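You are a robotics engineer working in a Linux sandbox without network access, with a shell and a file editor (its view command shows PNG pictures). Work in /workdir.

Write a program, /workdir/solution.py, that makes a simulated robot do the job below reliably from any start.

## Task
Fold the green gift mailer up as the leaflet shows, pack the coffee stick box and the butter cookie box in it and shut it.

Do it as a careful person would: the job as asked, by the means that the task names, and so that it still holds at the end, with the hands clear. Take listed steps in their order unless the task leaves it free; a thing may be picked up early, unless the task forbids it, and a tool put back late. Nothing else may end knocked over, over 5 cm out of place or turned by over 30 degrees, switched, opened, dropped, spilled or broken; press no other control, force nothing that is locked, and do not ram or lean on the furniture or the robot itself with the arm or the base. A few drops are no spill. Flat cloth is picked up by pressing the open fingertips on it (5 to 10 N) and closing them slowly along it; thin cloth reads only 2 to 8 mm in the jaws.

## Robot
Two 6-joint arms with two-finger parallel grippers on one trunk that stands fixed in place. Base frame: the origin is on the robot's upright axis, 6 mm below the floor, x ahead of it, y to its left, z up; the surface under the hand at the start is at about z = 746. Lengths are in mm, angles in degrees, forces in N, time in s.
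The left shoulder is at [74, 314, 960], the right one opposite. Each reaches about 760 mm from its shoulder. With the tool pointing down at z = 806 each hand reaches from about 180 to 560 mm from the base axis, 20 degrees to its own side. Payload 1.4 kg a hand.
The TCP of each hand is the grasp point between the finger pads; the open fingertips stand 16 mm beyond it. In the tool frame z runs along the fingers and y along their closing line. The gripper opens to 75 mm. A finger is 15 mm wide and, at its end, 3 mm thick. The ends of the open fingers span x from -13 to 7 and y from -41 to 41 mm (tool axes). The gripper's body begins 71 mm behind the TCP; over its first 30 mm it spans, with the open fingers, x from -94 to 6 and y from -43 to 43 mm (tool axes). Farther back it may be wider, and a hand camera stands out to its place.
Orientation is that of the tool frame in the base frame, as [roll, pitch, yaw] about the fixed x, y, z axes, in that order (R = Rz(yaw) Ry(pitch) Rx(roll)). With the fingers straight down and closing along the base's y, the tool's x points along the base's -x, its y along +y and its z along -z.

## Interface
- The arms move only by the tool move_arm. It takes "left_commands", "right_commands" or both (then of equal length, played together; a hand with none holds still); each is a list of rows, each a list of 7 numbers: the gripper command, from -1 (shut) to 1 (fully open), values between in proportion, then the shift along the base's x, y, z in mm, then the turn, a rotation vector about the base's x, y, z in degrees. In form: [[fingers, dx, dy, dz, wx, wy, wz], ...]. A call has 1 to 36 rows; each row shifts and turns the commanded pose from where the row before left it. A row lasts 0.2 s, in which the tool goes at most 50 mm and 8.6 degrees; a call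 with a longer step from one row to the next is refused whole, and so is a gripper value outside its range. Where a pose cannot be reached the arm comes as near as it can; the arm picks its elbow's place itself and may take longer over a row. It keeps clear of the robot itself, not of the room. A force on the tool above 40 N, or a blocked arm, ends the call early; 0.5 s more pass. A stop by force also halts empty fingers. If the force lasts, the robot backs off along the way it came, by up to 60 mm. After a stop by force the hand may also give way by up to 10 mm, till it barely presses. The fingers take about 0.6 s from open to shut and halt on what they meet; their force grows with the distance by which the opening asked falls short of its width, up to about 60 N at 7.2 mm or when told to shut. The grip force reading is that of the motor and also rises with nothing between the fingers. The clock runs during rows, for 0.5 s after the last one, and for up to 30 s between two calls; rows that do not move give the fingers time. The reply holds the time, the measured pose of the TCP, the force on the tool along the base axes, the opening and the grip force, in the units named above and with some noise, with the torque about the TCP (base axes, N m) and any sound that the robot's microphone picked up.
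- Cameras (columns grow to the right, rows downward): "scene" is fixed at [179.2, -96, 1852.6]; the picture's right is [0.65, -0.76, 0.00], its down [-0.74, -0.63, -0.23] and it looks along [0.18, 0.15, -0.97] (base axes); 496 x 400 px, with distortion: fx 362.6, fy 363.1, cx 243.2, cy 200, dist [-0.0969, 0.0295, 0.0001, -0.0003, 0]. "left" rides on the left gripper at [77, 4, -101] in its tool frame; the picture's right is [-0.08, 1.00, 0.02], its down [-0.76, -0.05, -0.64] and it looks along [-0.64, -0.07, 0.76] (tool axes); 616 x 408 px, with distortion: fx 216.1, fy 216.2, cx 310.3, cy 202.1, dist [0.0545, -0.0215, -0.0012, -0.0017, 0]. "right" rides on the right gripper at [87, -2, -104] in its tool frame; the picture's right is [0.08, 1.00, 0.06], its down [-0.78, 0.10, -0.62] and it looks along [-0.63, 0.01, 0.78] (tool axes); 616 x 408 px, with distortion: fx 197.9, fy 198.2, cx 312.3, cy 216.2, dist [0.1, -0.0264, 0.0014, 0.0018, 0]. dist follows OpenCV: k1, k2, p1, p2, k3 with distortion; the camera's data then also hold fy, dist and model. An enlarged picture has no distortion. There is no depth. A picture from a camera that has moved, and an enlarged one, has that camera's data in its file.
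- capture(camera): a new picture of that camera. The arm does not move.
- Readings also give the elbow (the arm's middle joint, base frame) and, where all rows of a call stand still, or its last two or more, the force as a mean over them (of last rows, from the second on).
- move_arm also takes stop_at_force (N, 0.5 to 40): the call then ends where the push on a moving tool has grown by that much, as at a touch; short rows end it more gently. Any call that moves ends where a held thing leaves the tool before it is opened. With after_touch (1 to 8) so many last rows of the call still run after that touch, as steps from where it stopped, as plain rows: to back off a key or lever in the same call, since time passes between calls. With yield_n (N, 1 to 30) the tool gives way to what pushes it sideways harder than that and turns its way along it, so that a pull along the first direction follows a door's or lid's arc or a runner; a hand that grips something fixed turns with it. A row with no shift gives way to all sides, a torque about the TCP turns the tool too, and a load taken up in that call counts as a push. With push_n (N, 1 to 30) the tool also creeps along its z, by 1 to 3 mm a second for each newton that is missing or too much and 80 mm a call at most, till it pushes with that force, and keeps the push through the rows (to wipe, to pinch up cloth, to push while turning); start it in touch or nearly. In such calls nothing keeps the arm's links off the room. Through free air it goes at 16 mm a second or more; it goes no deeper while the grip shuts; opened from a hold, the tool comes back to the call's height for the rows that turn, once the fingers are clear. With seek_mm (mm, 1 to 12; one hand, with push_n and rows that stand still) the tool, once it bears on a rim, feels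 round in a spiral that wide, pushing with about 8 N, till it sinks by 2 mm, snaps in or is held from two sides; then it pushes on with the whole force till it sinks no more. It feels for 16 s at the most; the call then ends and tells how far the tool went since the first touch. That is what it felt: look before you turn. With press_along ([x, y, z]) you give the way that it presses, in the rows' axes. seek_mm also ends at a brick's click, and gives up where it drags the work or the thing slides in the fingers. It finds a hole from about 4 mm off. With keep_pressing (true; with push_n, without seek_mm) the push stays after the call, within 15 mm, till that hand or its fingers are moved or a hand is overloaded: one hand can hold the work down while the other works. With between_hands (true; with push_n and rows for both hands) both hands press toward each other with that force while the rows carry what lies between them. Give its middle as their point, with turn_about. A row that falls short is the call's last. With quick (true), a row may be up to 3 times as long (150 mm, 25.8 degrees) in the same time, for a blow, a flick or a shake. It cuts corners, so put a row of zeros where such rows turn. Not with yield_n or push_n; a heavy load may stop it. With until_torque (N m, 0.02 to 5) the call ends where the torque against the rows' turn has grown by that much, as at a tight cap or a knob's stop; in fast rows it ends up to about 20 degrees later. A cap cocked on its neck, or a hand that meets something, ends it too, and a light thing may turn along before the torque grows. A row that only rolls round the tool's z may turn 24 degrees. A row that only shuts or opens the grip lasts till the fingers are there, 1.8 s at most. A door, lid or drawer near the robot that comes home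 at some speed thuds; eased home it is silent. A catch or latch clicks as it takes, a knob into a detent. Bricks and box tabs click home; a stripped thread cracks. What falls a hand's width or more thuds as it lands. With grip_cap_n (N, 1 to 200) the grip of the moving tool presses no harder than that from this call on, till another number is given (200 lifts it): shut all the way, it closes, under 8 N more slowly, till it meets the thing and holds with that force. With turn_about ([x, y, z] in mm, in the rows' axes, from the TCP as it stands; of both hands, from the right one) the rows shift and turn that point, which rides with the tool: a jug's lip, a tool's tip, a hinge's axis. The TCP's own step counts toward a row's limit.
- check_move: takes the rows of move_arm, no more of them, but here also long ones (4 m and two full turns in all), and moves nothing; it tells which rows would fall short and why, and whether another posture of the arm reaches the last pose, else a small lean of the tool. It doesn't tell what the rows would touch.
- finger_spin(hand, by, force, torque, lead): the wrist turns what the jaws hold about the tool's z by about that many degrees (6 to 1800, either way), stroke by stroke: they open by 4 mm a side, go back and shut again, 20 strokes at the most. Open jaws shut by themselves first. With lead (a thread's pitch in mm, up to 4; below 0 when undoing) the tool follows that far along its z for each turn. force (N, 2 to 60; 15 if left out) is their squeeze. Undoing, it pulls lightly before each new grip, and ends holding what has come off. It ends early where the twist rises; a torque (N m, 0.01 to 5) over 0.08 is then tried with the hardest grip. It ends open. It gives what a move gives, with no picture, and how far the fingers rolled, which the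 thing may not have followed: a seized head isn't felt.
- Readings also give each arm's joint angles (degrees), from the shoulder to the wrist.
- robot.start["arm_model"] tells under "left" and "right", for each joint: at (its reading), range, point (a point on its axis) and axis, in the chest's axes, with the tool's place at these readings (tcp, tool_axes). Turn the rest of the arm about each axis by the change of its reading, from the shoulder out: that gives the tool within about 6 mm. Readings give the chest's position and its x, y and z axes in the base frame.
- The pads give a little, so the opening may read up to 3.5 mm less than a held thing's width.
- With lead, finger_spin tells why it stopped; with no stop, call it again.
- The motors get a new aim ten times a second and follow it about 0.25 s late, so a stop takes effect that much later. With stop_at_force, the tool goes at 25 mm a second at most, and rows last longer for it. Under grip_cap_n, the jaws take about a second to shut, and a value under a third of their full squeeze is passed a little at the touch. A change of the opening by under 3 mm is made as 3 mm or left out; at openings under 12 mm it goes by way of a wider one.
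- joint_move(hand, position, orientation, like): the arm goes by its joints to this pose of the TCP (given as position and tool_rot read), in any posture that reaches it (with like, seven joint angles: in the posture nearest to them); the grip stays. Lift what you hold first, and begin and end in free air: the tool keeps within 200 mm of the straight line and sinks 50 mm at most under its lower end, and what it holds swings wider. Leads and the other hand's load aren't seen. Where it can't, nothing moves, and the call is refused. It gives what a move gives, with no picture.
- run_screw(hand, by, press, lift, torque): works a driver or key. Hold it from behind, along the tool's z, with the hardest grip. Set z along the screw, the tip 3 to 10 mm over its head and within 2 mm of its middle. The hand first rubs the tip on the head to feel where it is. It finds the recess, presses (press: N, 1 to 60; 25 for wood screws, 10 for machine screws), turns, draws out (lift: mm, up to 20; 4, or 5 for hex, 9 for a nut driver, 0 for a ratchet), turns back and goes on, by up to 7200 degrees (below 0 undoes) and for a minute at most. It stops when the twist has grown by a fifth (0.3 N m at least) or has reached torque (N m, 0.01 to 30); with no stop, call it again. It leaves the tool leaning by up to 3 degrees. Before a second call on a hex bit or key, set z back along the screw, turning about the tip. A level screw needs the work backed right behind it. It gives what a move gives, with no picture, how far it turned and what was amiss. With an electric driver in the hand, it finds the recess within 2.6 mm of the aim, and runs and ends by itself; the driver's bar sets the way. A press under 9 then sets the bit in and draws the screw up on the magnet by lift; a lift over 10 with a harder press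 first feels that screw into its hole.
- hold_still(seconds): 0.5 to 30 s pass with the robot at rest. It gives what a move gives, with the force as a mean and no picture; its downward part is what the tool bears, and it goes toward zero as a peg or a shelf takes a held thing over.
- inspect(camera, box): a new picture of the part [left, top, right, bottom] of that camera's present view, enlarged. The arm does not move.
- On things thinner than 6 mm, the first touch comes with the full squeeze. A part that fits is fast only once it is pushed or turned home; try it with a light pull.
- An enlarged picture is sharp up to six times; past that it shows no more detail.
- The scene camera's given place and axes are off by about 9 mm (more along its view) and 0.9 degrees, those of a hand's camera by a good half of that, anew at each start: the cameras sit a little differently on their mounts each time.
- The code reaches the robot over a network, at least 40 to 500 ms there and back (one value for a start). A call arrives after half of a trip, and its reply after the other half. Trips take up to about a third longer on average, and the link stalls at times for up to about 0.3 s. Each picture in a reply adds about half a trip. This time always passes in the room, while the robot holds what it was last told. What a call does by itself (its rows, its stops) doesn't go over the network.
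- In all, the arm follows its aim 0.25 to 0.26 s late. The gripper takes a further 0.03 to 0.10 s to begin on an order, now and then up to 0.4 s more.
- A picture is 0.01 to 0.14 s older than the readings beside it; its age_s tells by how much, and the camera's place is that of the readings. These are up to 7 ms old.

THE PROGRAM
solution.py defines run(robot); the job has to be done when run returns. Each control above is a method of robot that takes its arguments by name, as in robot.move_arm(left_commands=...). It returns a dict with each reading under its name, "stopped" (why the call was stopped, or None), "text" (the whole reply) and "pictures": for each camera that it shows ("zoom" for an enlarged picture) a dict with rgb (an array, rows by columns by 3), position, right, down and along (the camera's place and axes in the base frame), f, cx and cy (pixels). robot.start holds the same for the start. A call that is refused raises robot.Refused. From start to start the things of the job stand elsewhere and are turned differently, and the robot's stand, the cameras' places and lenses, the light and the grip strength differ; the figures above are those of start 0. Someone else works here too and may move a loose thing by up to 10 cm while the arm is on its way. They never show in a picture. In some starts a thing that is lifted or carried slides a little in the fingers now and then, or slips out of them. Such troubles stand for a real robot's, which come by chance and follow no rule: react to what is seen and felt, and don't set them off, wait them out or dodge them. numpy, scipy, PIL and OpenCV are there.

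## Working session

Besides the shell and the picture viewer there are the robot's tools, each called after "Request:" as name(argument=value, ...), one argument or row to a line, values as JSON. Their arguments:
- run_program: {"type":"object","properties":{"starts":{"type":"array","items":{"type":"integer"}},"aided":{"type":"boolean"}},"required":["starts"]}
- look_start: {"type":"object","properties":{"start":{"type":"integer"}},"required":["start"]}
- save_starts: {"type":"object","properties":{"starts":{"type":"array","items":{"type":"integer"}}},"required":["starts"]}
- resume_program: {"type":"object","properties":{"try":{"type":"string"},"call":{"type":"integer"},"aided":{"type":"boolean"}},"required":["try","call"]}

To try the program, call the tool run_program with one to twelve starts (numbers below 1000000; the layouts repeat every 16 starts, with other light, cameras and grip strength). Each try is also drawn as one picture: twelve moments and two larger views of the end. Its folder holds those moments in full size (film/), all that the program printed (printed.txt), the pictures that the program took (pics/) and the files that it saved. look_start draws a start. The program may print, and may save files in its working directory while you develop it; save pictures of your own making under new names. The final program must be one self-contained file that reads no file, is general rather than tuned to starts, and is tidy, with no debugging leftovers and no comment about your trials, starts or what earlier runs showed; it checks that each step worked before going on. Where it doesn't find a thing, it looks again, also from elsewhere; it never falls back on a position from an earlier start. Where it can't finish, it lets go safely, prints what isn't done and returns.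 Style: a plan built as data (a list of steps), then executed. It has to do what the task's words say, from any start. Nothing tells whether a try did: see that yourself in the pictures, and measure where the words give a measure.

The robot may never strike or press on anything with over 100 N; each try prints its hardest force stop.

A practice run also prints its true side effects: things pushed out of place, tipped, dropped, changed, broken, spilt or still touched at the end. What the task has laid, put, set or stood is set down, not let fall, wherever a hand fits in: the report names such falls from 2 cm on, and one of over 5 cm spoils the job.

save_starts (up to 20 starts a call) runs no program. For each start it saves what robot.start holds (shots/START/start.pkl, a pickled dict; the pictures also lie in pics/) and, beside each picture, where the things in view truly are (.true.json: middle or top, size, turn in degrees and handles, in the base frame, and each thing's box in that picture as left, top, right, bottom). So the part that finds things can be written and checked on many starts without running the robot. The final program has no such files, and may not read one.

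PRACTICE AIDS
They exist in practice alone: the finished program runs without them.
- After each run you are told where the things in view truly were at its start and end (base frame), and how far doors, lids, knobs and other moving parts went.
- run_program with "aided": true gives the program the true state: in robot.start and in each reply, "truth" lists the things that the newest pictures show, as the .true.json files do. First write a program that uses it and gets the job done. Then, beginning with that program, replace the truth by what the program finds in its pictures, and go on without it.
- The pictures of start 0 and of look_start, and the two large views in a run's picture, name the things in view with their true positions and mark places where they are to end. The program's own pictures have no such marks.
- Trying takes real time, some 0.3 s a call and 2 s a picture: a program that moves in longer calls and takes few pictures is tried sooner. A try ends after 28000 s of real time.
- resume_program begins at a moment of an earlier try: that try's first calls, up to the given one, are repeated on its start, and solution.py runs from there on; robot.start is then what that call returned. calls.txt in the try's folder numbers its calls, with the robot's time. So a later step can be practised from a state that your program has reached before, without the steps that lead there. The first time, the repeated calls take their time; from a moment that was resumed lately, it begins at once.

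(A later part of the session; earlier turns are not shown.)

```bash
cd /workdir && cat dev/plan.py
```

```text
# ---------------------------------------------------------------- the job

class Job(Hands):
    """The steps of the job. Each makes one attempt and tells whether its goal is reached."""

    def __init__(self, robot):
        super().__init__(robot)
        self.cartons = {"coffee": Carton("coffee stick box", (125, 46, 19), brown),
                        "cookie": Carton("butter cookie box", (115, 44, 19), yellow)}
        self.table = self.goal = self.load = None

    def overviews(self):
        """Names the cameras as they come to overlook the table: the scene's, and then those of the raised hands."""
        self.body.travel(self.place[2, 3] + 100, **{side: parked(self.body, side) for side in SIDES})
        yield "scene"
        for forward in (-15, 22):
            self.body.travel(self.place[2, 3] + 100, **{side: overlooking(side, forward) for side in SIDES})
            self.body.wait(0.5)
            yield from SIDES

    def find_blank(self):
        """Finds the flat blank, and corrects by it the place of the camera that shows it."""
        for camera in self.overviews():
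            place, _ = spot_blank(self.body.view(camera))
            view = self.body.view(camera, corners_of(frames(place, {}))).find_card(place[:3, 3])
            sighting = Sighting([view], place, self.angles)
            sighting.measure({})
            place = sighting.place if np.linalg.norm(twist_between(self.place, sighting.place) * (1, 1, 1, 3, 3, 3)) > 3 else self.place
            share, _ = fit_to_blank(view, place)
            say('blank', camera, share, sighting.place[:3, 3], heading(sighting.place))
            if share > 0.5:
                self.place, self.body.cameras[camera].place = place, view.place
                anchor(self)  # dev
                return True
        return False

    def learn_arm(self, side, count):
        """Calibrates an arm on the blank, which must lie still meanwhile."""
        place = self.place
        agreed = calibrate(self.body, side, place, count)
        if agreed and count > 8:
            self.feel_height(side)
        return self.find_blank() and agreed and self.place is place

    def feel_height(self, side):
        """Touches the blank, to learn how far from its camera the fingertips truly are."""
        arm, s = self.body.arms[side], sign(side)
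        for point, R in (((0, s * 30), attitude(-X, 15)), ((0, s * 60), attitude(s * Y, 15))):
            self.reach(side, self.at((*point, 12), R, 0), 60)
            self.move(side, [self.at((*point, -2), R)], 5)
            for force in (6, 3):
                self.move(side, [self.at((*point, -2), R, force=-force * Z)], 5)
            view = self.body.view(side).find_card(self.place[:3, 3])
            share, _ = fit_camera(view, frames(self.place, {}), [4, 4, 4, 1.5, 1.5, 1.5], (12, 8, 5, 3, 3))
            say('TOUCH', side, share, 'arm', self.tip(side) - (*point, HALF), 'cam', apply(inv(self.place) @ view.place @ inv(arm.eye), CORNER) - (*point, HALF))
            self.let_go(side)

    def survey(self):
        """Finds the boxes and the free part of the table, and chooses where to fold."""
        views = [self.body.view(camera).find_card(self.place[:3, 3]) for camera in self.overviews()]
        for view in views[1:]:
            fit_camera(view, frames(self.place, {}), [5, 5, 5, 1.5, 1.5, 1.5], (12, 8, 5, 3, 3))
        record(self, 'survey', views)  # dev
        if not all(carton.find(views, self.place[2, 3] - HALF) for carton in self.cartons.values()):
            return False
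        self.table = Table(views, self.place, self.cartons.values())
        drift = np.mean([arm.terms(EASY)[:2] @ arm.errors for arm in self.body.arms.values()], 0)
        self.goal = self.table.work_place(vec(*(drift + (392, 0)), self.place[2, 3]))
        say('goal', self.goal[:2, 3] - drift, heading(self.goal), 'drift', drift, 'crowding', self.table.crowding(self.goal))
        return True

    def hand_for(self, carton):
        return SIDES[int(apply(inv(self.goal), carton.place[:3, 3])[1] < 0)]

    def choose_grip(self, carton, places):
        """A grip with which the hand reaches the box and the first possible of some places for it; and that place."""
        arm = self.body.arms[self.hand_for(carton)]

        def possible(T):
            return all(arm.reaches(pose(p=Z * z) @ T, 6) and apply(T, CAMERA_PIECES[1])[:, 0].min() > 180 for z in (0, 80))

        grips = [grip for grip in carton.grips() if possible(carton.place @ grip)]
        for choice in places:
            for grip, place in ((grip, place) for grip in grips for place in choice if possible(place @ grip)):
                return grip, place
        raise Trouble(f"the {carton.name} is out of reach")

    def see_carton(self, side, carton, place):
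        """The pose of a box near the given one, as the hand's camera shows it."""
        view = self.body.view(side).find_card(place[:3, 3])
        record(self, 'carton', [view], carton.name, place)  # dev
        place, score = carton.fit([view], place)
        judge_box(self, carton, place, score)  # dev
        if score < 0.15:
            carton.place = None
            raise Trouble(f"the {carton.name} is not where it was")
        return place

    def find_carton(self, carton):
        if carton.place is None:
            views = [self.body.view(camera).find_card(self.place[:3, 3]) for camera in self.overviews()]
            record(self, 'refind', views)  # dev
            if not carton.find(views, self.place[2, 3] - HALF):
                raise Trouble(f"the {carton.name} is not to be seen")

    def pick_up(self, carton, grip):
        """Looks at a box from close by, and lifts it a little. Gives the grip that the hand then has."""
        side = self.hand_for(carton)
        for _ in range(3):
            before = carton.place
            self.reach(side, Station(before @ pose(p=(20 * np.sign(grip[0, 0]), 0, 55)) @ grip, WIDE), 100)
            carton.place = self.see_carton(side, carton, before)
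            if np.linalg.norm(twist_between(before, carton.place)) < 10:
                break
        self.move(side, [Station(pose(p=25 * Z) @ carton.place @ grip), Station(carton.place @ grip)])
        self.body.settle(side, within=1.5)
        self.move(side, [Station(carton.place @ grip, 0)] * 3, squeeze=12)
        self.body.wait(0.5)
        self.load = (side, carton, carton.place @ grip)
        self.check_load()
        self.move(side, [Station(pose(p=15 * Z) @ carton.place @ grip)], 8)
        self.check_load()

    def check_load(self):
        side, carton, _ = self.load
        say('  load', self.body.arms[side].opening)
        if abs(self.body.arms[side].opening + 1 - carton.size[1]) > 5:
            carton.place = self.load = None
            raise Trouble(f"the {carton.name} is not in the hand")

    def set_down(self, T, height):
        """Takes the box in the hand over a height to this pose of the tool, and lets it go there."""
        side, carton, _ = self.load
        self.reach(side, Station(pose(p=6 * Z) @ T), height)
        self.check_load()
        self.move(side, [Station(T, None, -2 * Z)], 4)
        self.load = None
        self.move(side, [Station(T, carton.size[1] + 10), Station(T), Station(pose(p=25 * Z) @ T)])

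    def clear_way(self, name):
        """Puts a box aside if it lies where the blank or the hands will go."""
        carton = self.cartons[name]
        self.find_carton(carton)
        others = [c.corners(c.place) for c in self.cartons.values() if c is not carton and c.place is not None]
        apart = self.table.apart_from(self.table.way(self.place, self.goal), others)
        if not self.table.lack(carton.rim(carton.place), 15, apart):
            return True

        def cost(place):
            lack = self.table.lack(carton.rim(place), 35, apart) + self.table.lack(carton.rim(place), 25)
            return 20 * lack + np.linalg.norm(place[:2, 3] - (390, np.sign(place[1, 3]) * 330))

        s = sign(self.hand_for(carton))
        spots = sorted((pose(turn(Z * yaw), (x, s * y, carton.place[2, 3])) for x in range(270, 521, 25)
                        for y in range(230, 531, 20) for yaw in range(0, 180, 30)), key=cost)
        grip, spot = self.choose_grip(carton, [(T, T @ pose(turn(Z * 180))) for T in spots[:40]])
        say('aside', name, spot[:2, 3], heading(spot), cost(spot))
        self.pick_up(carton, grip)
        self.set_down(spot @ grip, 25)
        carton.place = self.see_carton(self.hand_for(carton), carton, spot)
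        return True

    def place_blank(self):
        """Slides the blank to where both arms work well."""
        def there():
            off = twist_between(self.place, self.goal)
            say('  off', off[[0, 1, 5]])
            return np.linalg.norm(off[:2] / (8, 14)) < 1 and abs(off[5]) < 3

        if self.find_blank() and not there():
            self.slide(self.table.way(self.place, self.goal))
            return self.find_blank() and there()
        return there()

    def pry_back_ear(self, side):
        ear = f"{side} back ear"
        if self.angles[ear] < 12:
            self.unsure = {ear: (0, 54)}
            self.pry(side, self.hinge(ear, x=76), 49.3, self.angles[ear], -X, 35, 42, 60)
            self.look()
        return self.angles[ear] >= 12

    def pry_front(self):
        if self.angles["front"] < 17:
            self.unsure = {"front": (0, 54)}
            self.pry("right", self.hinge("front", y=-28), 62.6, self.angles["front"], -Y, 25, 35, 45)
            self.look()
        return self.angles["front"] >= 17

    def fold_front(self):
        if self.angles["front"] < 70:
            self.unsure = {"front": (0, 120), "left front ear": (-60, 12), "right front ear": (-60, 12)}
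            self.hold("left", (28, -20), 40)
            self.fold_over("right", self.hinge("front", y=-28), 62.6, self.angles["front"], -Y, 35, 10, 7, 1, 60)
            self.look()
        return self.angles["front"] >= 70

    def fold_front_ear(self, side):
        ear = f"{side} front ear"
        if self.angles[ear] < 75:
            self.unsure = {"front": (self.angles["front"] - 15, self.angles["front"] + 15), ear: (self.angles[ear] - 12, 120)}
            self.roll_front_ear(side)
            self.look()
        return self.angles[ear] >= 75

    def fold_back_ear(self, side):
        s, ear = sign(side), f"{side} back ear"
        if self.angles[ear] < 75:
            self.unsure = {ear: (0, 126)}
            self.hold(other(side), (40, -25 * s), 80, attitude(-s * Y, 30))
            self.fold_over(side, self.hinge(ear, x=76), 49.3, self.angles[ear], -X, 12, 20, 3.5, 3, 80)
            self.look()
        return self.angles[ear] >= 75

    def fold_side(self, side):
        """Raises a side wall, rolls it over the ears and locks it, while the other hand holds the mailer."""
        holder = other(side)
        second = self.angles[f"{holder} outer"] > 80
        if not second:
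            self.raise_back(holder)
        elif holder not in self.pinched:
            R = attitude(-X, 21)
            self.pinch(holder, "floor", pose(R, vec(-10, sign(holder) * 84.6, 24) - R @ CORNER), 100, 55, 10)
        self.unsure = {"back": (30, 96), f"{side} outer": (0, 96), f"{side} top": (0, 84), f"{side} inner": (0, 102)}
        self.curl(side)
        locked = self.seat(side)
        self.let_go(*(self.pinched if second else [holder]), gap=30, rise=60)
        if locked:
            self.unsure = {"lid": (-9, 15)}
        self.look()
        return locked

    def pack(self, name):
        """Lays a box into the middle of the tray, on top of what is there. It goes in tilted, to keep the wrist off the lid."""
        carton = self.cartons[name]
        self.find_carton(carton)
        side, level = self.hand_for(carton), HALF + sum(c.size[2] for c in self.cartons.values() if c.packed)
        middle = vec(9, 0, level + carton.size[2] / 2)
        grip, bed = self.choose_grip(carton, [[self.place @ pose(turn(Y * -14) @ turn(Z * yaw), middle + 5 * Z) for yaw in (90, -90)]])

        def above(y):
            return Station(pose(p=self.place[:3, :3] @ (-16, sign(side) * y, 78 - level)) @ bed @ grip)

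        self.pick_up(carton, grip)
        self.body.travel(self.place[2, 3] + 30, **{side: above(185)})
        self.check_load()
        self.move(side, [above(0)], 30)
        self.set_down(bed @ grip, 83)
        self.move(side, [above(0)])
        carton.place = self.see_carton(side, carton, self.place @ pose(turn(Z * 90), middle))
        self.move(side, [above(230)], 30)
        self.unsure = {"lid": (-9, 15)}
        self.look()
        carton.packed = True
        return True

    def fold_wing(self, side):
        """Folds a wing of the lid to a right angle, while the other hand holds the lid by its tuck flap."""
        wing, rest = f"{side} wing", self.angles[f"{side} wing"]
        if rest < 84:
            if side in self.pinched:
                self.let_go(side, gap=30, rise=55)
                self.aside(side, height=UPRIGHT_LID)
            self.unsure = {"lid": (-9, 15), "tuck": (-12, 12), wing: (0, 120)}
            if other(side) not in self.pinched:
                self.hold_tuck(other(side))
            self.swing_wing(side, 169 if rest < 60 else 175)
            self.look()
        return self.angles[wing] >= 84

    def fold_tuck(self):
        if self.angles["tuck"] < 32:
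            self.unsure = {"lid": (-9, 21), "tuck": (0, 66)}
            if "left" not in self.pinched:
                self.hold_tuck("left")
            if "right" not in self.holding:
                self.hold("right", (-10, -85, 65.3), 90)
            self.roll_tuck("left")
            self.aside("left", height=UPRIGHT_LID)
            self.look()
        return self.angles["tuck"] >= 32

    def shut(self):
        if "right" not in self.holding:
            self.hold("right", (-10, -85, 65.3), 90)
        self.unsure = {"lid": (0, 93), "tuck": (30, 120)}
        self.draw_lid("left")
        self.aside("left")
        self.let_go("right")
        self.look()
        return self.angles["lid"] > 78

    def withdraw(self):
        """Sets down what is carried, lets go of the mailer and takes the hands away."""
        if self.load:
            self.set_down(self.load[2], 90)
        for side in SIDES:
            if side in self.holding or side in self.pinched or self.tip(side)[2] < 100:
                self.let_go(side, gap=max(self.body.arms[side].opening + 8, 30 * (side in self.pinched)), rise=50)
        next(self.overviews())
        return True

    def recover(self):
        self.withdraw()
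        if self.unsure:
            self.look()


Step = namedtuple("Step", "name action arguments tries")
PLAN = [
    Step("find the blank", Job.find_blank, (), 2),
    *[Step(f"get to know the {side} arm", Job.learn_arm, (side, 5), 3) for side in SIDES],
    Step("survey the table", Job.survey, (), 3),
    *[Step(f"get the {name} box out of the way", Job.clear_way, (name,), 4) for name in ("coffee", "cookie")],
    Step("slide the blank before the robot", Job.place_blank, (), 5),
    *[Step(f"calibrate the {side} arm", Job.learn_arm, (side, 11), 3) for side in SIDES],
    *[Step(f"lift the edge of the {side} back ear", Job.pry_back_ear, (side,), 6) for side in SIDES],
    Step("lift the edge of the front wall", Job.pry_front, (), 7),
    Step("fold the front wall up", Job.fold_front, (), 4),
    *[Step(f"fold the {side} front ear in", Job.fold_front_ear, (side,), 5) for side in SIDES],
    *[Step(f"fold the {side} back ear in", Job.fold_back_ear, (side,), 4) for side in SIDES],
    *[Step(f"raise and lock the {side} side wall", Job.fold_side, (side,), 3) for side in SIDES],
    *[Step(f"pack the {name} box", Job.pack, (name,), 5) for name in ("coffee", "cookie")],
    *[Step(f"fold the lid's {side} wing", Job.fold_wing, (side,), 4) for side in SIDES],
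    Step("fold the tuck flap", Job.fold_tuck, (), 3),
    Step("shut the lid", Job.shut, (), 3),
    Step("take the hands away", Job.withdraw, (), 3),
]


def attempt(job, action, *arguments):
    """True if the action reached its goal, False if not yet, and None if it ran into trouble."""
    try:
        return action(job, *arguments)
    except (Trouble, job.body.robot.Refused) as trouble:
        print(f"Trouble: {trouble}")
        troubled(job, trouble)  # dev
        return None


def execute(job, steps):
    for k, step in enumerate(steps):
        for _ in range(step.tries):
            keep(job, step)  # dev
            done = attempt(job, step.action, *step.arguments)
            if done:
                break
            if done is None:
                attempt(job, Job.recover)
        else:
            attempt(job, Job.withdraw)
            print("Not done:", "; ".join(left.name for left in steps[k:]))
            return
    print("The mailer is folded, packed and shut.")


def run(robot):
    execute(Job(robot), PLAN)
```

```bash
cd /workdir && cat dev/base.py dev/arms.py
```

```text
import copy
import math
import re
from collections import namedtuple

import numpy as np
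import cv2
from scipy.spatial.transform import Rotation as Rot

SIDES = ("left", "right")
X, Y, Z = np.eye(3)


def vec(*v):
    return np.array(v, float)


def sin(degrees):
    return math.sin(math.radians(degrees))


def cos(degrees):
    return math.cos(math.radians(degrees))


def unit(v):
    v = np.asarray(v, float)
    return v / np.linalg.norm(v)


def cross(a, b):
    return np.array([a[1] * b[2] - a[2] * b[1], a[2] * b[0] - a[0] * b[2], a[0] * b[1] - a[1] * b[0]])


def turn(v):
    """Rotation matrix of a rotation vector in degrees."""
    return cv2.Rodrigues(np.radians(np.asarray(v, float)))[0]


def turn_of(R):
    """Rotation vector, in degrees, of a rotation matrix."""
    return np.degrees(Rot.from_matrix(R).as_rotvec())


def pose(R=None, p=(0, 0, 0)):
    T = np.eye(4)
    if R is not None:
        T[:3, :3] = R
    T[:3, 3] = p
    return T


def inv(T):
    return pose(T[:3, :3].T, -T[:3, :3].T @ T[:3, 3])


def apply(T, points):
    return np.asarray(points, float) @ T[:3, :3].T + T[:3, 3]


def about(point, axis, degrees):
    """The motion that turns about an axis through a point."""
    R = turn(np.asarray(axis, float) * degrees)
    return pose(R, np.asarray(point, float) - R @ np.asarray(point, float))


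def axes(z, x):
    """Tool axes with the fingers along z and the camera's side toward x."""
    z = unit(z)
    x = unit(np.asarray(x, float) - z * np.dot(x, z))
    return np.column_stack([x, cross(z, x), z])


def heading(T):
    return math.degrees(math.atan2(T[1, 0], T[0, 0]))


def spaced(low, high, step):
    return np.linspace(low, high, 1 + math.ceil(abs(high - low) / step)).tolist()


def block(xs, ys, zs):
    return np.array([(x, y, z) for x in xs for y in ys for z in zs], float)


class Chain:
    """Forward and inverse kinematics of one arm."""
    USED = [0, 1, 3, 4, 5, 6]
    STRAIGHT_ELBOW = 20

    def __init__(self, start, side):
        model = start["arm_model"][side]
        self.chest = pose(np.array(start["chest axes"], float).T, start["chest position"])
        self.at = np.array(model["at"])[self.USED]
        self.low, self.high = (np.array(model["range"])[self.USED] + (1, -1)).T
        self.low[2] = self.STRAIGHT_ELBOW
        self.point = np.array(model["point"])[self.USED]
        self.axis = np.array([unit(model["axis"][i]) for i in self.USED])
        self.tool = pose(Rot.from_matrix(np.array(model["tool_axes"]).T).as_matrix(), model["tcp"])

    def forward(self, q):
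        """The tool's pose, and a point on each joint's axis and its direction."""
        T, points, directions = self.chest, [], []
        for point, axis, change in zip(self.point, self.axis, q - self.at):
            points.append(T[:3, :3] @ point + T[:3, 3])
            directions.append(T[:3, :3] @ axis)
            T = T @ about(point, axis, change)
        return T @ self.tool, np.array(points), np.array(directions)

    def jacobian(self, q):
        """The tool's pose and its change (mm, degrees) for a degree of each joint."""
        T, points, directions = self.forward(q)
        return T, np.vstack([np.radians(np.cross(directions, T[:3, 3] - points)).T, directions.T])

    def solve(self, goal, q):
        """Joint angles near q for a pose, and by how much they miss it."""
        weight = vec(1, 1, 1, 3, 3, 3)
        for _ in range(40):
            T, J = self.jacobian(q)
            miss = np.r_[goal[:3, 3] - T[:3, 3], turn_of(goal[:3, :3] @ T[:3, :3].T)] * weight
            if np.linalg.norm(miss) < 0.05:
                break
            J = J * weight[:, None]
            step = np.linalg.solve(J.T @ J + (0.02 + 0.05 * np.linalg.norm(miss)) * np.eye(6), J.T @ miss)
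            moved = np.clip(q + step * min(1, 25 / np.abs(step).max()), self.low, self.high)
            if np.abs(moved - q).max() < 1e-3:
                break
            q = moved
        return q, np.linalg.norm(miss)


# ---------------------------------------------------------------- the arms

TIP = vec(0, 0, 16)
WIDE = 75.0
EASY = vec(0, 30, 100, 45, 90, 0)
CAMERA_PIECES = [block((-15, 85), (-7, 7), (-126, -110)), block((66, 104), (-17, 17), (-124, -86))]
SHOULDER_BEAM = block((-50, 160), (-400, 400), (780, 850))


class Trouble(Exception):
    """A step did not work."""


def carried(R, offset):
    """Turns a twist in the axes R, about a point `offset` short of the tool, into the tool's own twist."""
    A = np.zeros((6, 6))
    A[:3, :3] = A[3:, 3:] = R
    A[:3, 3:] = np.radians(np.cross(R.T, offset)).T
    return A


def between(a, b, share):
    """The pose part way from a to b, with the fingertips on a straight line."""
    R = turn(turn_of(b[:3, :3] @ a[:3, :3].T) * share) @ a[:3, :3]
    return pose(R, (1 - share) * apply(a, TIP) + share * apply(b, TIP) - R @ TIP)


def rows_needed(a, b, speed, spin=7.0):
    far = max(np.linalg.norm(b[:3, 3] - a[:3, 3]), np.linalg.norm(apply(b, TIP) - apply(a, TIP)))
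    return max(1, math.ceil(far / speed - 1e-6), math.ceil(np.linalg.norm(twist_between(a, b)[3:]) / spin - 1e-6))


class Station:
    """Where a hand is to be: its pose, its opening (None keeps it) and the force with which a point of it pushes."""

    def __init__(self, T, gap=None, force=(0, 0, 0), point=TIP):
        self.T, self.gap = T, gap
        self.push = np.r_[force, cross(T[:3, :3] @ np.asarray(point, float), force)]

    def toward(self, goal, share):
        gap = self.gap if goal.gap is None else self.gap + (goal.gap - self.gap) * share
        station = Station(between(self.T, goal.T, share), gap)
        station.push = self.push + (goal.push - self.push) * share
        return station

    def path_to(self, goal, count):
        return [self.toward(goal, k / count) for k in range(1, count + 1)]

    def raised(self, level):
        return Station(pose(p=Z * max(0, level - apply(self.T, TIP)[2])) @ self.T, self.gap)

    def rows_to(self, goal, speed):
        """The rows that it takes to the goal. The soft joints need some 6 mm of command for each newton."""
        return max(rows_needed(self.T, goal.T, speed), math.ceil(abs(self.toward(goal, 1).gap - self.gap) / 25),
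                   math.ceil(np.linalg.norm((goal.push - self.push)[:3] * vec(6, 6, 2.5)) / max(speed, 16) - 1e-6))


class Arm:
    """One arm. Its readings are corrected by a linear model of its errors, which is learnt from pictures."""
    SPREAD = np.r_[[2.0] * 6, [1.5] * 3, [0.7] * 3, [18.0] * 3, [1.5] * 3, 0.15, 0.15, 0.6, 1.2, [0.8] * 6]
    STIFFNESS = vec(80, 80, 80, 10, 10, 10) * 1000

    def __init__(self, start, side):
        self.side, self.chain = side, Chain(start, side)
        self.errors, self.sights, self.eyes = np.zeros(len(self.SPREAD)), [], []
        self.update(start)
        self.eye = inv(self.reading) @ View(start["pictures"][side]).place
        self.sent, self.station, self.trim = self.reading, Station(self.reading, WIDE), np.zeros(6)

    @property
    def aim(self):
        return self.station.T

    def update(self, reply):
        def get(name):
            return reply[f"{self.side}_{name}"]

        self.reading = pose(Rot.from_euler("xyz", get("tool_rot"), degrees=True).as_matrix(), get("position"))
        self.q = np.array(get("joint angles"))[Chain.USED]
        self.opening, self.force = get("opening"), np.array(get("contact_force"))

    def terms(self, q):
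        """How the tool's pose changes with each error: joint zeros, hand, mount, sag and joint scales."""
        T, J = self.chain.jacobian(q)
        _, points, directions = self.chain.forward(q)
        weights = [((points[1] + points[2]) / 2, 12, 1), ((points[2] + points[3]) / 2, 9, 2), (points[3], 4, 2),
                   (apply(T, (-44, 0, -170)), 7, 4), (apply(T, (-40, 0, -90)), 7, 5)]
        load = [sum(directions[j] @ cross(p - points[j], -Z) * w for p, w, last in weights if last >= j) / 1000
                for j in range(6)]
        return np.hstack([J, carried(T[:3, :3], np.zeros(3)), carried(np.eye(3), T[:3, 3] - vec(400, 0, 750)),
                          (J * load)[:, 1:5], J * (q - EASY) / 100])

    def learn(self):
        """Works the errors out from the sights: where the camera was, how surely, and what the arm read. Gives their misfits."""
        equations = []
        for seen, certainty, q, reading in self.sights:
            tool = seen @ inv(self.eye)
            A = carried(np.eye(3), tool[:3, 3] - seen[:3, 3])
            doubt = 0.15 * A @ np.linalg.inv(certainty + 1e-4 * np.eye(6)) @ A.T + np.diag([0.16] * 3 + [0.01] * 3)
            equations.append((self.terms(q), np.linalg.inv(doubt), twist_between(reading, tool)))
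        self.errors = np.linalg.solve(np.diag(self.SPREAD ** -2) + sum(A.T @ W @ A for A, W, _ in equations),
                                      sum(A.T @ W @ off for A, W, off in equations))
        return [math.sqrt((off - A @ self.errors) @ W @ (off - A @ self.errors)) for A, W, off in equations]

    @property
    def tool(self):
        return nudged(self.reading, self.terms(self.q) @ self.errors)

    def order_for(self, station, q):
        """The pose to command so that the tool stands and pushes as the station says, and its joint angles."""
        q, _ = self.chain.solve(station.T, q)
        q, miss = self.chain.solve(nudged(station.T, -self.terms(q) @ self.errors), q)
        if miss > 50:
            raise Trouble(f"the {self.side} hand cannot follow its way")
        _, J = self.chain.jacobian(q)
        torque = np.degrees(J[:3]).T @ station.push[:3] + J[3:].T @ station.push[3:]
        bent = q + self.trim + np.degrees(torque / self.STIFFNESS)
        return self.chain.forward(np.clip(bent, self.chain.low, self.chain.high))[0], q

    def rows(self, path):
        """The rows of a call that goes through these stations, and the pose last commanded by them."""
        rows, sent, q = [], self.sent, self.q
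        for station in path:
            order, q = self.order_for(station, q)
            step = twist_between(sent, order)
            step /= max(1, np.linalg.norm(step[:3]) / 49, np.linalg.norm(step[3:]) / 8.4)
            sent = nudged(sent, step)
            rows.append([float(np.clip(2 * station.gap / WIDE - 1, -1, 1)), *step.tolist()])
        return rows, sent

    def compliance(self):
        """How far the fingertips give way, in mm for each newton."""
        T, points, directions = self.chain.forward(self.q)
        J = np.cross(directions, apply(T, TIP) - points).T
        return (J / self.STIFFNESS) @ J.T

    def reaches(self, T, margin=3):
        q, _ = self.chain.solve(T, EASY)
        q, miss = self.chain.solve(nudged(T, -self.terms(q) @ self.errors), q)
        return miss < 0.5 and (q > self.chain.low + margin).all() and (q < self.chain.high - margin).all()

    def inward(self, point):
        """The level way from a point to the shoulder."""
        return (apply(self.chain.chest, self.chain.point[0]) - point) * (1, 1, 0)

    def above(self, station, level, q):
        """A station raised to a level, and drawn toward the shoulder as far as the reach demands; and its joint angles."""
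        for back in range(0, 151, 15):
            raised = Station(pose(p=back * unit(self.inward(station.T[:3, 3]))) @ station.T, station.gap).raised(level)
            angles, miss = self.chain.solve(raised.T, q)
            if miss < 3 and angles[2] > 35:
                return raised, angles
        raised = station.raised(level)
        return raised, self.chain.solve(raised.T, q)[0]

    def route(self, goal, level):
        """Stations that go up to a level, swing over by turning the joints evenly, and go down to the goal."""
        goal = self.station.toward(goal, 1)
        if rows_needed(self.aim, goal.T, 25) == 1:
            return self.station.path_to(goal, self.station.rows_to(goal, 25))
        (up, first), (over, last) = self.above(self.station, level, self.q), self.above(goal, level, EASY)
        count = up.rows_to(over, 45)
        while True:
            swing = [Station(self.chain.forward(first + (last - first) * k / count)[0], goal.gap).raised(level)
                     for k in range(1, count)] + [over]
            if count > 90 or all(rows_needed(a.T, b.T, 46, 7.8) == 1 for a, b in zip([up] + swing, swing)):
                break
            count += 1 + count // 8
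        return self.station.path_to(up, self.station.rows_to(up, 30)) + swing + over.path_to(goal, over.rows_to(goal, 25))

    def pieces(self, tool):
        """The arm and hand as convex pieces in the base frame, with the tool at this pose."""
        _, points, directions = self.chain.forward(self.chain.solve(tool, self.q)[0])
        out = sign(self.side) * directions[4]
        wrist = points[4] - out * ((points[4] - points[3]) @ out)
        ball = np.array([unit((x, y, z)) for x in (-1, 0, 1) for y in (-1, 0, 1) for z in (-1, 0, 1) if x or y or z])
        bend = points[2] + 60 * unit(cross(points[3] - points[2], cross(Z, points[3] - points[0])))
        links = [(points[0] - 70 * Z, points[1], 55), (points[1], points[2], 48), (points[2], bend, 48), (bend, points[3], 45),
                 (points[3], points[4], 42), (wrist, wrist + 65 * out, 38)]
        return ([np.vstack([a + r * ball, b + r * ball]) for a, b, r in links]
                + [apply(tool, piece) for piece in hand_pieces(self.opening) + CAMERA_PIECES])


class Body:
    """Both arms and the cameras."""

    def __init__(self, robot):
        self.robot = robot
        self.arms = {side: Arm(robot.start, side) for side in SIDES}
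        self.cameras = {name: View(robot.start["pictures"][name]) for name in (*SIDES, "scene")}
        self.clicks = 0

    def play(self, paths, most=None, **options):
        """Plays, for each hand named, a list of stations, one for each row.

        A hand that pushes gets nowhere, so its rows go in calls too short to count as blocked."""
        count = max(len(path) for path in paths.values())
        paths = {side: path + path[-1:] * (count - len(path)) for side, path in paths.items()}
        most = most or (2 if any(station.push.any() for path in paths.values() for station in path) else 36)
        first = 0
        while first < count:
            call, sent = {}, {}
            for side, path in paths.items():
                call[f"{side}_commands"], sent[side] = self.arms[side].rows(path[first:first + most])
            reply = self.robot.move_arm(**call, **options)
            self.take(reply)
            for side, path in paths.items():
                self.arms[side].sent, self.arms[side].station = sent[side], path[first:first + most][-1]
            why = reply["stopped"] or next((key for key in reply if "out of reach" in key), None)
            if not why:
                first += most
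                continue
            for side in paths:
                arm = self.arms[side]
                arm.sent, arm.station, arm.trim = arm.reading, Station(arm.tool, arm.station.gap), np.zeros(6)
            emptied = re.search(r"row (\d+).*held thing left", why)
            if not emptied:
                raise Trouble(f"a move ended early: {why}")
            first += max(int(emptied[1]) - 1, 0)

    def wait(self, seconds):
        self.take(self.robot.hold_still(seconds=seconds))

    def take(self, reply):
        self.reply = reply
        self.clicks += reply.get("heard", "").count("click")
        for arm in self.arms.values():
            arm.update(reply)

    def move(self, speed=20.0, squeeze=None, **ways):
        """Takes the hands named through their stations together, at up to `speed` mm a row."""
        paths = {side: [self.arms[side].station] for side in ways}
        for k in range(max(len(way) for way in ways.values())):
            goals = {side: way[min(k, len(way) - 1)] for side, way in ways.items()}
            count = max(paths[side][-1].rows_to(goal, speed) for side, goal in goals.items())
            for side, goal in goals.items():
                paths[side] += paths[side][-1].path_to(goal, count)
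        self.play({side: path[1:] for side, path in paths.items()}, **({"grip_cap_n": squeeze} if squeeze else {}))

    def travel(self, level, **goals):
        """Takes free hands up till their fingertips are at a level, over to their stations and down."""
        paths = {side: self.arms[side].route(goal, level) for side, goal in goals.items()}
        for side in goals:
            self.arms[side].trim = np.zeros(6)
        self.play(paths)

    def settle(self, *sides, within=0.8, tries=3):
        """Trims the commands of hands in free air till they stand where they are aimed."""
        for _ in range(tries):
            sides = [side for side in sides
                     if np.abs(apply(self.arms[side].tool, TIP) - apply(self.arms[side].aim, TIP)).max() > within]
            if not sides:
                return
            for side in sides:
                arm = self.arms[side]
                J = arm.chain.jacobian(arm.q)[1] * vec(1, 1, 1, 0.7, 0.7, 0.7)[:, None]
                off = twist_between(arm.tool, arm.aim) * vec(1, 1, 1, 0.7, 0.7, 0.7)
                step = np.linalg.solve(J.T @ J + 0.1 * np.eye(6), J.T @ off)
                arm.trim = np.clip(arm.trim + 0.85 * step, -2.5, 2.5)
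            self.move(**{side: [self.arms[side].station] for side in sides})

    def view(self, camera, points=None):
        """A new picture, enlarged to show just these points if any are given."""
        whole, own = self.cameras[camera], self.arms.get(camera)
        if own:
            whole.place = own.tool @ own.eye
        if points is None:
            view = View(self.robot.capture(camera=camera)["pictures"][camera])
        else:
            pixels = whole.project(points)
            low = np.clip(pixels.min(0) - 28, 0, whole.size - 56)
            box = [*low.tolist(), *np.clip(pixels.max(0) + 28, low + 56, whole.size).tolist()]
            view = View(self.robot.inspect(camera=camera, box=[round(v) for v in box])["pictures"]["zoom"])
        view.place = whole.place
        view.block([apply(own.tool, piece) for piece in hand_pieces(own.opening)] if own else [SHOULDER_BEAM], 5)
        for arm in self.arms.values():
            if arm is not own:
                view.block(arm.pieces(arm.tool), 5)
        return view


def other(side):
    return SIDES[side == "left"]


def sign(side):
    return 1 if side == "left" else -1


def tip_at(point, z=-Z, x=-X, tip=TIP):
    """The tool's pose with its fingers along z, its camera toward x and the given point of the hand at `point`."""
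    R = axes(z, x)
    return pose(R, np.asarray(point, float) - R @ np.asarray(tip, float))
```

```bash
cd /workdir && cat dev/vision.py
```

```text
# ---------------------------------------------------------------- the mailer's shape
# The mailer's frame lies in the middle plane of its floor: x toward the lid, y to the left, z up.

HALF = 1.5


class Panel:
    """A stiff piece of the blank: its outline, which of its edges are cut, and its crease."""

    def __init__(self, parent, pivot, axis, outline, creases):
        self.parent, self.pivot, self.axis = parent, vec(*pivot, 0), vec(*axis, 0)
        self.outline = np.array([(x, y, 0) for x, y in outline], float)
        ends = np.roll(self.outline, -1, 0)
        sense = np.sign(np.cross(self.outline, ends)[:, 2].sum())
        self.outward = np.array([sense * unit(cross(b - a, Z)) for a, b in zip(self.outline, ends)])
        self.limit = (self.outward * self.outline).sum(1)
        points, normals, cut = [], [], []
        for i, (a, b) in enumerate(zip(self.outline, ends)):
            count = int(np.linalg.norm(b - a) / 5)
            points += [a + (b - a) * (k + 0.5) / count for k in range(count)]
            normals += [self.outward[i]] * count
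            cut += [i not in creases] * count
        self.points, self.normals, self.cut = np.array(points), np.array(normals), np.array(cut)


def make_panels():
    def both(half):
        return half + [(x, -y) for x, y in reversed(half)]

    panels = {
        "floor": Panel(None, (0, 0), (1, 0), both([(-54, 88), (54, 88)]), (0, 1, 2, 3)),
        "front": Panel("floor", (-54, 0), (0, 1), both([(-116.6, 85.2), (-54, 85.2)]), (0, 1, 2)),
        "back": Panel("floor", (54, 0), (0, -1), both([(54, 85.2), (117, 85.2)]), (0, 1, 2, 3)),
        "lid": Panel("back", (117, 0), (0, -1), both([(117, 76.5), (221.4, 76.5)]), (0, 1, 2, 3)),
        "tuck": Panel("lid", (221.4, 0), (0, -1), both([(221.4, 72.2), (254, 72.2), (263, 70.4), (270.5, 65.5),
                                                       (275.5, 58), (277.3, 49.5)]), (11,)),
    }
    for side, s in zip(SIDES, (1, -1)):
        def add(name, parent, crease, outline, creases):
            panels[f"{side} {name}"] = Panel(parent, (0, s * crease), (s, 0), [(x, s * y) for x, y in outline], creases)

        ear = [(56.8, 85), (56.8, 130.5), (60.5, 134.3), (99, 134.3), (113, 110), (115, 85)]
        add("front ear", "front", 85, [(-x, y) for x, y in ear], (5,))
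        add("back ear", "back", 85, ear, (5,))
        add("outer", "floor", 88, [(-55, 88), (-55, 151.2), (55, 151.2), (55, 88)], (1, 3))
        add("top", f"{side} outer", 151.2, [(-51.2, 151.2), (-51, 158.1), (51, 158.1), (51.2, 151.2)], (1, 3))
        add("inner", f"{side} top", 158.1, [(-51, 158.1), (-48, 218.2), (48, 218.2), (51, 158.1)], (3,))
        add("wing", "lid", 76.5, [(118.6, 76.5), (120.5, 86), (124.3, 95), (129.5, 103.3), (136.3, 111), (147, 120.5),
                                  (163, 130.3), (195, 130.3), (214.2, 76.5)], (8,))
    return panels


PANELS = make_panels()
CREASES = [name for name in PANELS if name != "floor"]


def frames(place, angles):
    """For each panel, the pose that takes its points from the flat blank to where they are now."""
    found = {"floor": place}
    for name in CREASES:
        panel = PANELS[name]
        found[name] = found[panel.parent] @ about(panel.pivot, panel.axis, angles.get(name, 0.0))
    return found


def ancestors(name):
    return [] if name == "floor" else [name] + ancestors(PANELS[name].parent)


def hidden(eye, points, owner, placed):
    """Which points lie behind a panel other than their own."""
    covered = np.zeros(len(points), bool)
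    for k, (name, panel) in enumerate(PANELS.items()):
        back = inv(placed[name])
        e, p = apply(back, eye), apply(back, points)
        crossing = (p[:, 2] * np.sign(e[2]) < -0.5) & (owner != k)
        hit = e + (p - e) * (e[2] / np.where(crossing, e[2] - p[:, 2], 1))[:, None]
        covered |= crossing & (hit @ panel.outward.T < panel.limit + 2).all(1)
    return covered


def corners_of(placed):
    return np.vstack([apply(placed[name], panel.outline) for name, panel in PANELS.items()])


def hand_pieces(opening):
    """The hand as convex pieces, each given by its corners in the tool frame."""
    pieces = [block((-93, 7), (-40, 40), (-86, -62)), block((-72, -15), (-29, 29), (-180, -86))]
    for s in (1, -1):
        def level(z, x, thickness):
            return block((x, 7), (s * opening / 2, s * (opening / 2 + thickness)), (z,))

        pieces.append(np.vstack([level(16, -5.5, 2.4), level(-10, -28, 7)]))
        pieces.append(np.vstack([level(-10, -28, 7), level(-45, -65, 20), level(-52, -65, 23)]))
        pieces.append(np.vstack([level(-45, -65, 20), level(-53, -92, 23), level(-66, -92, 23)]))
    return pieces


# ---------------------------------------------------------------- seeing

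COARSE = 3


def sample(image, pixels, how=cv2.INTER_LINEAR):
    pixels = np.asarray(pixels, np.float32)
    return cv2.remap(image, pixels[..., 0], pixels[..., 1], how, borderMode=cv2.BORDER_REPLICATE)


def disc(radius):
    return cv2.getStructuringElement(cv2.MORPH_ELLIPSE, (2 * radius + 1,) * 2)


def fill(mask, corners):
    """Marks the convex hull of some pixels."""
    cv2.fillConvexPoly(mask, cv2.convexHull(np.round(corners * 16).astype(np.int32)), 1, shift=4)


def greenness(rgb):
    r, g, b = (rgb[..., k] + 6.0 for k in range(3))
    return np.log(g) - 0.62 * np.log(r) - 0.38 * np.log(b)


class View:
    """A picture with its lens; `place` is the camera's pose (x right, y down, z along its view)."""

    def __init__(self, picture):
        self.rgb = np.ascontiguousarray(picture["rgb"], np.uint8)
        self.smooth = cv2.GaussianBlur(self.rgb.astype(np.float32), (0, 0), 0.7)
        self.size = vec(*self.rgb.shape[1::-1])
        self.f = vec(picture["f"], picture.get("fy", picture["f"]))
        self.centre = vec(picture["cx"], picture["cy"]) - 0.5
        self.dist = np.array(picture.get("dist", np.zeros(5)), float)
        self.widest = 1.15 * float(np.sum((np.maximum(self.centre, self.size - self.centre) / self.f) ** 2))
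        R = np.column_stack([picture["right"], picture["down"], picture["along"]])
        self.place = pose(Rot.from_matrix(R).as_matrix(), picture["position"])
        self.blocked = np.zeros(self.rgb.shape[:2], np.uint8)
        self.white = self.card = self.votes = None

    def lens(self, q):
        """Pixels of points in the camera's frame; those outside its view come out far off the picture."""
        xy = q[..., :2] / np.maximum(q[..., 2:], 1.0)
        x, y = xy[..., 0], xy[..., 1]
        r2 = np.minimum(x * x + y * y, self.widest)
        k1, k2, p1, p2, k3 = self.dist
        radial = 1 + r2 * (k1 + r2 * (k2 + r2 * k3))
        bent = np.stack([x * radial + 2 * p1 * x * y + p2 * (r2 + 2 * x * x),
                         y * radial + p1 * (r2 + 2 * y * y) + 2 * p2 * x * y], -1)
        return np.where((x * x + y * y < 25)[..., None], bent, np.clip(xy, -50, 50)) * self.f + self.centre

    def project(self, points):
        return self.lens(apply(inv(self.place), points))

    def rays(self, pixels):
        """Directions, in the camera's frame, toward these pixels."""
        K = np.array([[self.f[0], 0, self.centre[0]], [0, self.f[1], self.centre[1]], [0, 0, 1]])
        xy = cv2.undistortPoints(np.array(pixels, float).reshape(-1, 1, 2), K, self.dist).reshape(-1, 2)
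        return np.column_stack([xy, np.ones(len(xy))])

    def inside(self, pixels, margin=2):
        return ((pixels >= margin) & (pixels <= self.size - 1 - margin)).all(-1)

    def shows(self, pixels):
        return self.inside(pixels) & (sample(self.blocked, pixels, cv2.INTER_NEAREST) == 0)

    def block(self, pieces, margin):
        """Marks what these convex pieces cover as not to be looked at."""
        mask = np.zeros_like(self.blocked)
        for piece in pieces:
            q = apply(inv(self.place), piece)
            if (q[:, 2] > 10).sum() > 2:
                fill(mask, self.lens(q[q[:, 2] > 10]))
        self.blocked = self.blocked | cv2.dilate(mask, disc(margin))

    def from_above(self, image, height, low, high, cell):
        """An image of this view laid onto a level plane (rows along x, columns along y), and where that is valid."""
        x, y = np.meshgrid(np.arange(low[0], high[0], cell), np.arange(low[1], high[1], cell), indexing="ij")
        pixels = self.project(np.stack([x, y, np.full(x.shape, height)], -1))
        return sample(image, pixels), self.shows(pixels)

    def find_card(self, middle):
        """Learns the colours of table and card in this light from what lies round a point, and marks the card."""
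        colours, valid = self.from_above(self.smooth, middle[2], middle - (80, 300, 0), middle + (200, 300, 0), 6)
        colours = colours[valid] if valid.sum() > 200 else self.smooth[::4, ::4].reshape(-1, 3)
        low, high = np.percentile(colours[:, 0], (82, 95))
        self.white = np.median(colours[(colours[:, 0] >= low) & (colours[:, 0] <= high)], 0)
        dark = greenness(colours[colours[:, 0] < 0.55 * self.white[0]])
        table = greenness(self.white)
        card = max(np.percentile(dark, 55), table + 0.12) if len(dark) > 40 else table + 0.35
        limit = min(card - 0.13, table + 0.2)
        self.card = ((greenness(self.smooth) > limit) & (self.smooth[..., 0] < 0.85 * self.white[0])).astype(np.uint8)
        votes = ((2.0 * self.card - 1) * (1 - self.blocked)).astype(np.float32)
        self.votes = cv2.blur(votes, (COARSE, COARSE))[::COARSE, ::COARSE]
        return self

    def silhouette(self, placed):
        """What the mailer would cover, on the coarse grid."""
        mask = np.zeros(self.votes.shape, np.uint8)
        ends = np.cumsum([len(panel.outline) for panel in PANELS.values()])
        for corners in np.split(self.project(corners_of(placed)) / COARSE, ends[:-1]):
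            fill(mask, corners)
        return mask


def edge_matches(view, placed, reach, names=PANELS):
    """Pairs the visible edges of the panels named with edges of card in the picture, up to `reach` pixels away.

    Gives the points, their panels, the change of the pixel along the edge's normal for a shift of each point,
    and how far along that normal the picture's edge lies (nan where there is none)."""
    eye = view.place[:3, 3]
    points, outward, faces, owner, cut = [], [], [], [], []
    for k, (name, panel) in enumerate(PANELS.items()):
        if name in names:
            T = placed[name]
            facing = np.sign(T[:3, 2] @ (eye - T[:3, 3]))
            used = panel.cut | (facing < 0)
            points.append(apply(T, panel.points[used]))
            outward.append(panel.normals[used] @ T[:3, :3].T)
            faces.append(np.tile(T[:3, 2] * facing, (used.sum(), 1)))
            owner.append(np.full(used.sum(), k))
            cut.append(panel.cut[used])
    points, outward, faces, owner, cut = (np.concatenate(a) for a in (points, outward, faces, owner, cut))
    toward = (eye - points) / np.linalg.norm(eye - points, axis=1)[:, None]
    near = points + HALF * faces
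    rim = np.where(((outward * toward).sum(1) > 0)[:, None], points - HALF * faces, near)
    pixels = view.project(rim)
    keep = view.inside(pixels, 4) & ((faces * toward).sum(1) > 0.15) & ~hidden(eye, near, owner, placed)
    rim, near, outward, faces, owner, cut, pixels = (a[keep] for a in (rim, near, outward, faces, owner, cut, pixels))
    if not len(rim):
        return rim, owner, rim, np.zeros(0)
    slope = np.stack([view.project(rim + 0.1 * e) - pixels for e in (X, Y, Z)], -1) / 0.1
    along = np.einsum("nij,nj->ni", slope, np.cross(outward, faces))
    normal = np.column_stack([along[:, 1], -along[:, 0]]) / np.linalg.norm(along, axis=1)[:, None]
    normal *= np.sign(np.einsum("ni,nij,nj->n", normal, slope, outward))[:, None]
    thickness = np.clip(np.round(((pixels - view.project(near)) * normal).sum(1)), 0, 10).astype(int)
    backed = sample(view.silhouette(placed), ((pixels + 6 * normal) / COARSE)[None], cv2.INTER_NEAREST)[0] > 0
    steps = np.arange(-reach - 16, reach + 6)
    lines = pixels[:, None] + steps[None, :, None] * normal[:, None]
    colours, free = sample(view.smooth, lines), view.shows(lines)
    card = sample(view.card, lines, cv2.INTER_NEAREST) > 0
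    strength = np.zeros(card.shape)
    strength[:, 1:-1] = np.linalg.norm(colours[:, 2:] - colours[:, :-2], axis=2)
    at = np.arange(16, len(steps) - 5)
    rows = np.arange(len(rim))[:, None]
    within = card[rows, at - 3 - thickness[:, None]] & card[rows, at - 5 - thickness[:, None]]
    beyond = card[:, at + 3] | card[:, at + 5]
    good = (within & (beyond == backed[:, None]) & free[:, at - 3] & free[:, at + 3] & (strength[:, at] > 10)
            & (strength[:, at] >= strength[:, at - 1]) & (strength[:, at] > strength[:, at + 1]))
    score = good * strength[:, at] * np.exp(-0.5 * (steps[at] / (0.6 * reach)) ** 2)
    best, rows = at[score.argmax(1)], rows[:, 0]
    a, b, c = (strength[rows, best + k] for k in (-1, 0, 1))
    offset = np.where(score.max(1) > 0, steps[best] + 0.5 * (a - c) / np.minimum(a - 2 * b + c, -1e-6), np.nan)
    keep = (cut | ~backed) & free[:, reach + 13] & free[:, reach + 19]
    return rim[keep], owner[keep], np.einsum("ni,nij->nj", normal, slope)[keep], offset[keep]


def nudged(T, twist):
    """A pose shifted (mm) and turned about its own origin (degrees), along the base's axes."""
    return pose(turn(twist[3:]) @ T[:3, :3], T[:3, 3] + twist[:3])


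def slid(T, x=0.0, y=0.0, yaw=0.0):
    return nudged(T, vec(x, y, 0, 0, 0, yaw))


def twist_between(a, b):
    return np.r_[b[:3, 3] - a[:3, 3], turn_of(b[:3, :3] @ a[:3, :3].T)]


def twist_rows(points, origin, gradient):
    return np.hstack([gradient, np.radians(np.cross(points - origin, gradient))])


def robust_step(J, r, scale, spread, back):
    """The step that best explains r, heeding no outliers and drawn toward `back`, and the certainty of the data."""
    firm, step = np.diag(np.asarray(spread, float) ** -2), np.zeros(len(spread))
    for _ in range(4):
        w = 1 / (1 + ((r - J @ step) / scale) ** 2) ** 2
        certainty = (J.T * w) @ J
        step = np.linalg.solve(certainty + firm, (J.T * w) @ r + firm @ back)
    return step, certainty


def fit_camera(view, placed, spread, reaches=(30, 20, 12, 8, 5, 3, 3)):
    """Moves the camera till the model's edges lie on the picture's. Gives the share that fit, and the certainty."""
    prior = view.place
    for reach in reaches:
        points, _, gradient, offset = edge_matches(view, placed, reach)
        found = np.isfinite(offset)
        J, r = -twist_rows(points[found], view.place[:3, 3], gradient[found]), offset[found]
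        step, certainty = robust_step(J, r, 0.25 * reach, spread, twist_between(view.place, prior))
        view.place = nudged(view.place, step)
    return (np.abs(r - J @ step) < 1).sum() / max(len(offset), 30), certainty


def climb(worth, start, steps):
    """The pose on the table, near the given one, that is worth the most."""
    best, most = start, worth(start)
    for step in steps:
        for _ in range(8):
            before = most
            for way in np.vstack([np.eye(3), -np.eye(3)]):
                tried = slid(best, *(way * step * (1, 1, 0.4)))
                value = worth(tried)
                if value > most:
                    best, most = tried, value
            if most == before:
                break
    return best, most


class Sighting:
    """Finds the mailer's pose and the angles of its creases in pictures from several cameras."""

    def __init__(self, views, place, angles):
        self.views, self.place, self.angles = [copy.copy(view) for view in views], place, dict(angles)
        self.given = [view.place for view in views]
        self.fit = {}

    def cover(self, place, angles):
        """By how many square centimetres the card outweighs all else where the mailer would show."""
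        placed = frames(place, angles)
        return sum(float(view.votes[view.silhouette(placed) > 0].sum())
                   * (COARSE * np.linalg.norm(view.place[:3, 3] - self.place[:3, 3]) / view.f[0] / 10) ** 2
                   for view in self.views)

    def search(self, unsure, far):
        """Finds the pose and the angles roughly, by the mailer's silhouette."""
        def worth(place):
            return self.cover(place, self.angles)

        if far:
            self.place = max((slid(self.place, x, y, yaw) for x in range(-120, 121, 40) for y in range(-120, 121, 40)
                              for yaw in range(-45, 46, 15)), key=worth)
        for steps in ((12, 6), (6, 3)):
            for name, (low, high) in unsure.items():
                self.angles[name] = max(spaced(low, high, 6), key=lambda a: self.cover(self.place, {**self.angles, name: a}))
            self.place, _ = climb(worth, self.place, steps)

    def scan(self, name, low, high):
        """Tries all angles of one crease."""
        moved = [n for n in PANELS if name in ancestors(n)]

        def worth(angle):
            angles = {**self.angles, name: angle}
            offset = np.concatenate([edge_matches(view, frames(self.place, angles), 3, moved)[3] for view in self.views])
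            return 5 * self.cover(self.place, angles) + np.nansum(np.exp(-(offset / 2.5) ** 2)) - 0.35 * len(offset)

        self.angles[name] = max(spaced(low, high, 3), key=worth)

    def refine(self, reaches, unsure=(), names=PANELS):
        """Fits pose, angles and the cameras' small errors to the edges of the panels named."""
        first, known, count = self.place, vec(*self.angles.values()), len(CREASES)
        spread = np.r_[30, 30, 0.01, 0.01, 0.01, 10, [6 if n in unsure else 0.25 for n in self.angles],
                       np.tile([0.3] * 3 + [0.1] * 3, len(self.views))]
        for reach in reaches:
            placed, rows, offsets, owners = frames(self.place, self.angles), [], [], []
            for k, view in enumerate(self.views):
                points, owner, gradient, offset = edge_matches(view, placed, reach, names)
                J = np.zeros((len(points), len(spread)))
                J[:, :6] = twist_rows(points, self.place[:3, 3], gradient)
                for i, name in enumerate(self.angles):
                    T, moved = placed[name], np.array([name in ancestors(n) for n in PANELS])[owner]
                    lever = twist_rows(points, apply(T, PANELS[name].pivot), gradient)[:, 3:]
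                    J[:, 6 + i] = moved * (lever @ T[:3, :3] @ PANELS[name].axis)
                J[:, 6 + count + 6 * k:][:, :6] = -twist_rows(points, view.place[:3, 3], gradient)
                rows.append(J), offsets.append(offset), owners.append(owner)
            J, offset, owner = (np.concatenate(a) for a in (rows, offsets, owners))
            found = np.isfinite(offset)
            back = np.concatenate([twist_between(self.place, first), known - vec(*self.angles.values())]
                                  + [twist_between(view.place, given) for view, given in zip(self.views, self.given)])
            step, _ = robust_step(J[found], offset[found], 0.35 * reach, spread, back)
            self.place = slid(self.place, *step[[0, 1, 5]])
            self.angles = {name: angle + change for (name, angle), change in zip(self.angles.items(), step[6:])}
            for view, twist in zip(self.views, step[6 + count:].reshape(-1, 6)):
                view.place = nudged(view.place, twist)
        close = np.abs(offset - J @ step) < 1.3
        self.fit = {name: (close[owner == k].sum(), (owner == k).sum()) for k, name in enumerate(PANELS)}
        return close.sum() / max(len(close), 60)

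    def measure(self, unsure, far=False):
        """`unsure` gives the range of each crease that may have changed. Tells which share of the edges fit."""
        steady = [name for name in PANELS if not set(ancestors(name)) & set(unsure)]
        self.search(unsure, far)
        self.refine((12, 8, 5, 3), names=steady)
        for name, (low, high) in unsure.items():
            self.scan(name, low, high)
        return self.refine((6, 4, 3, 3), unsure)
```

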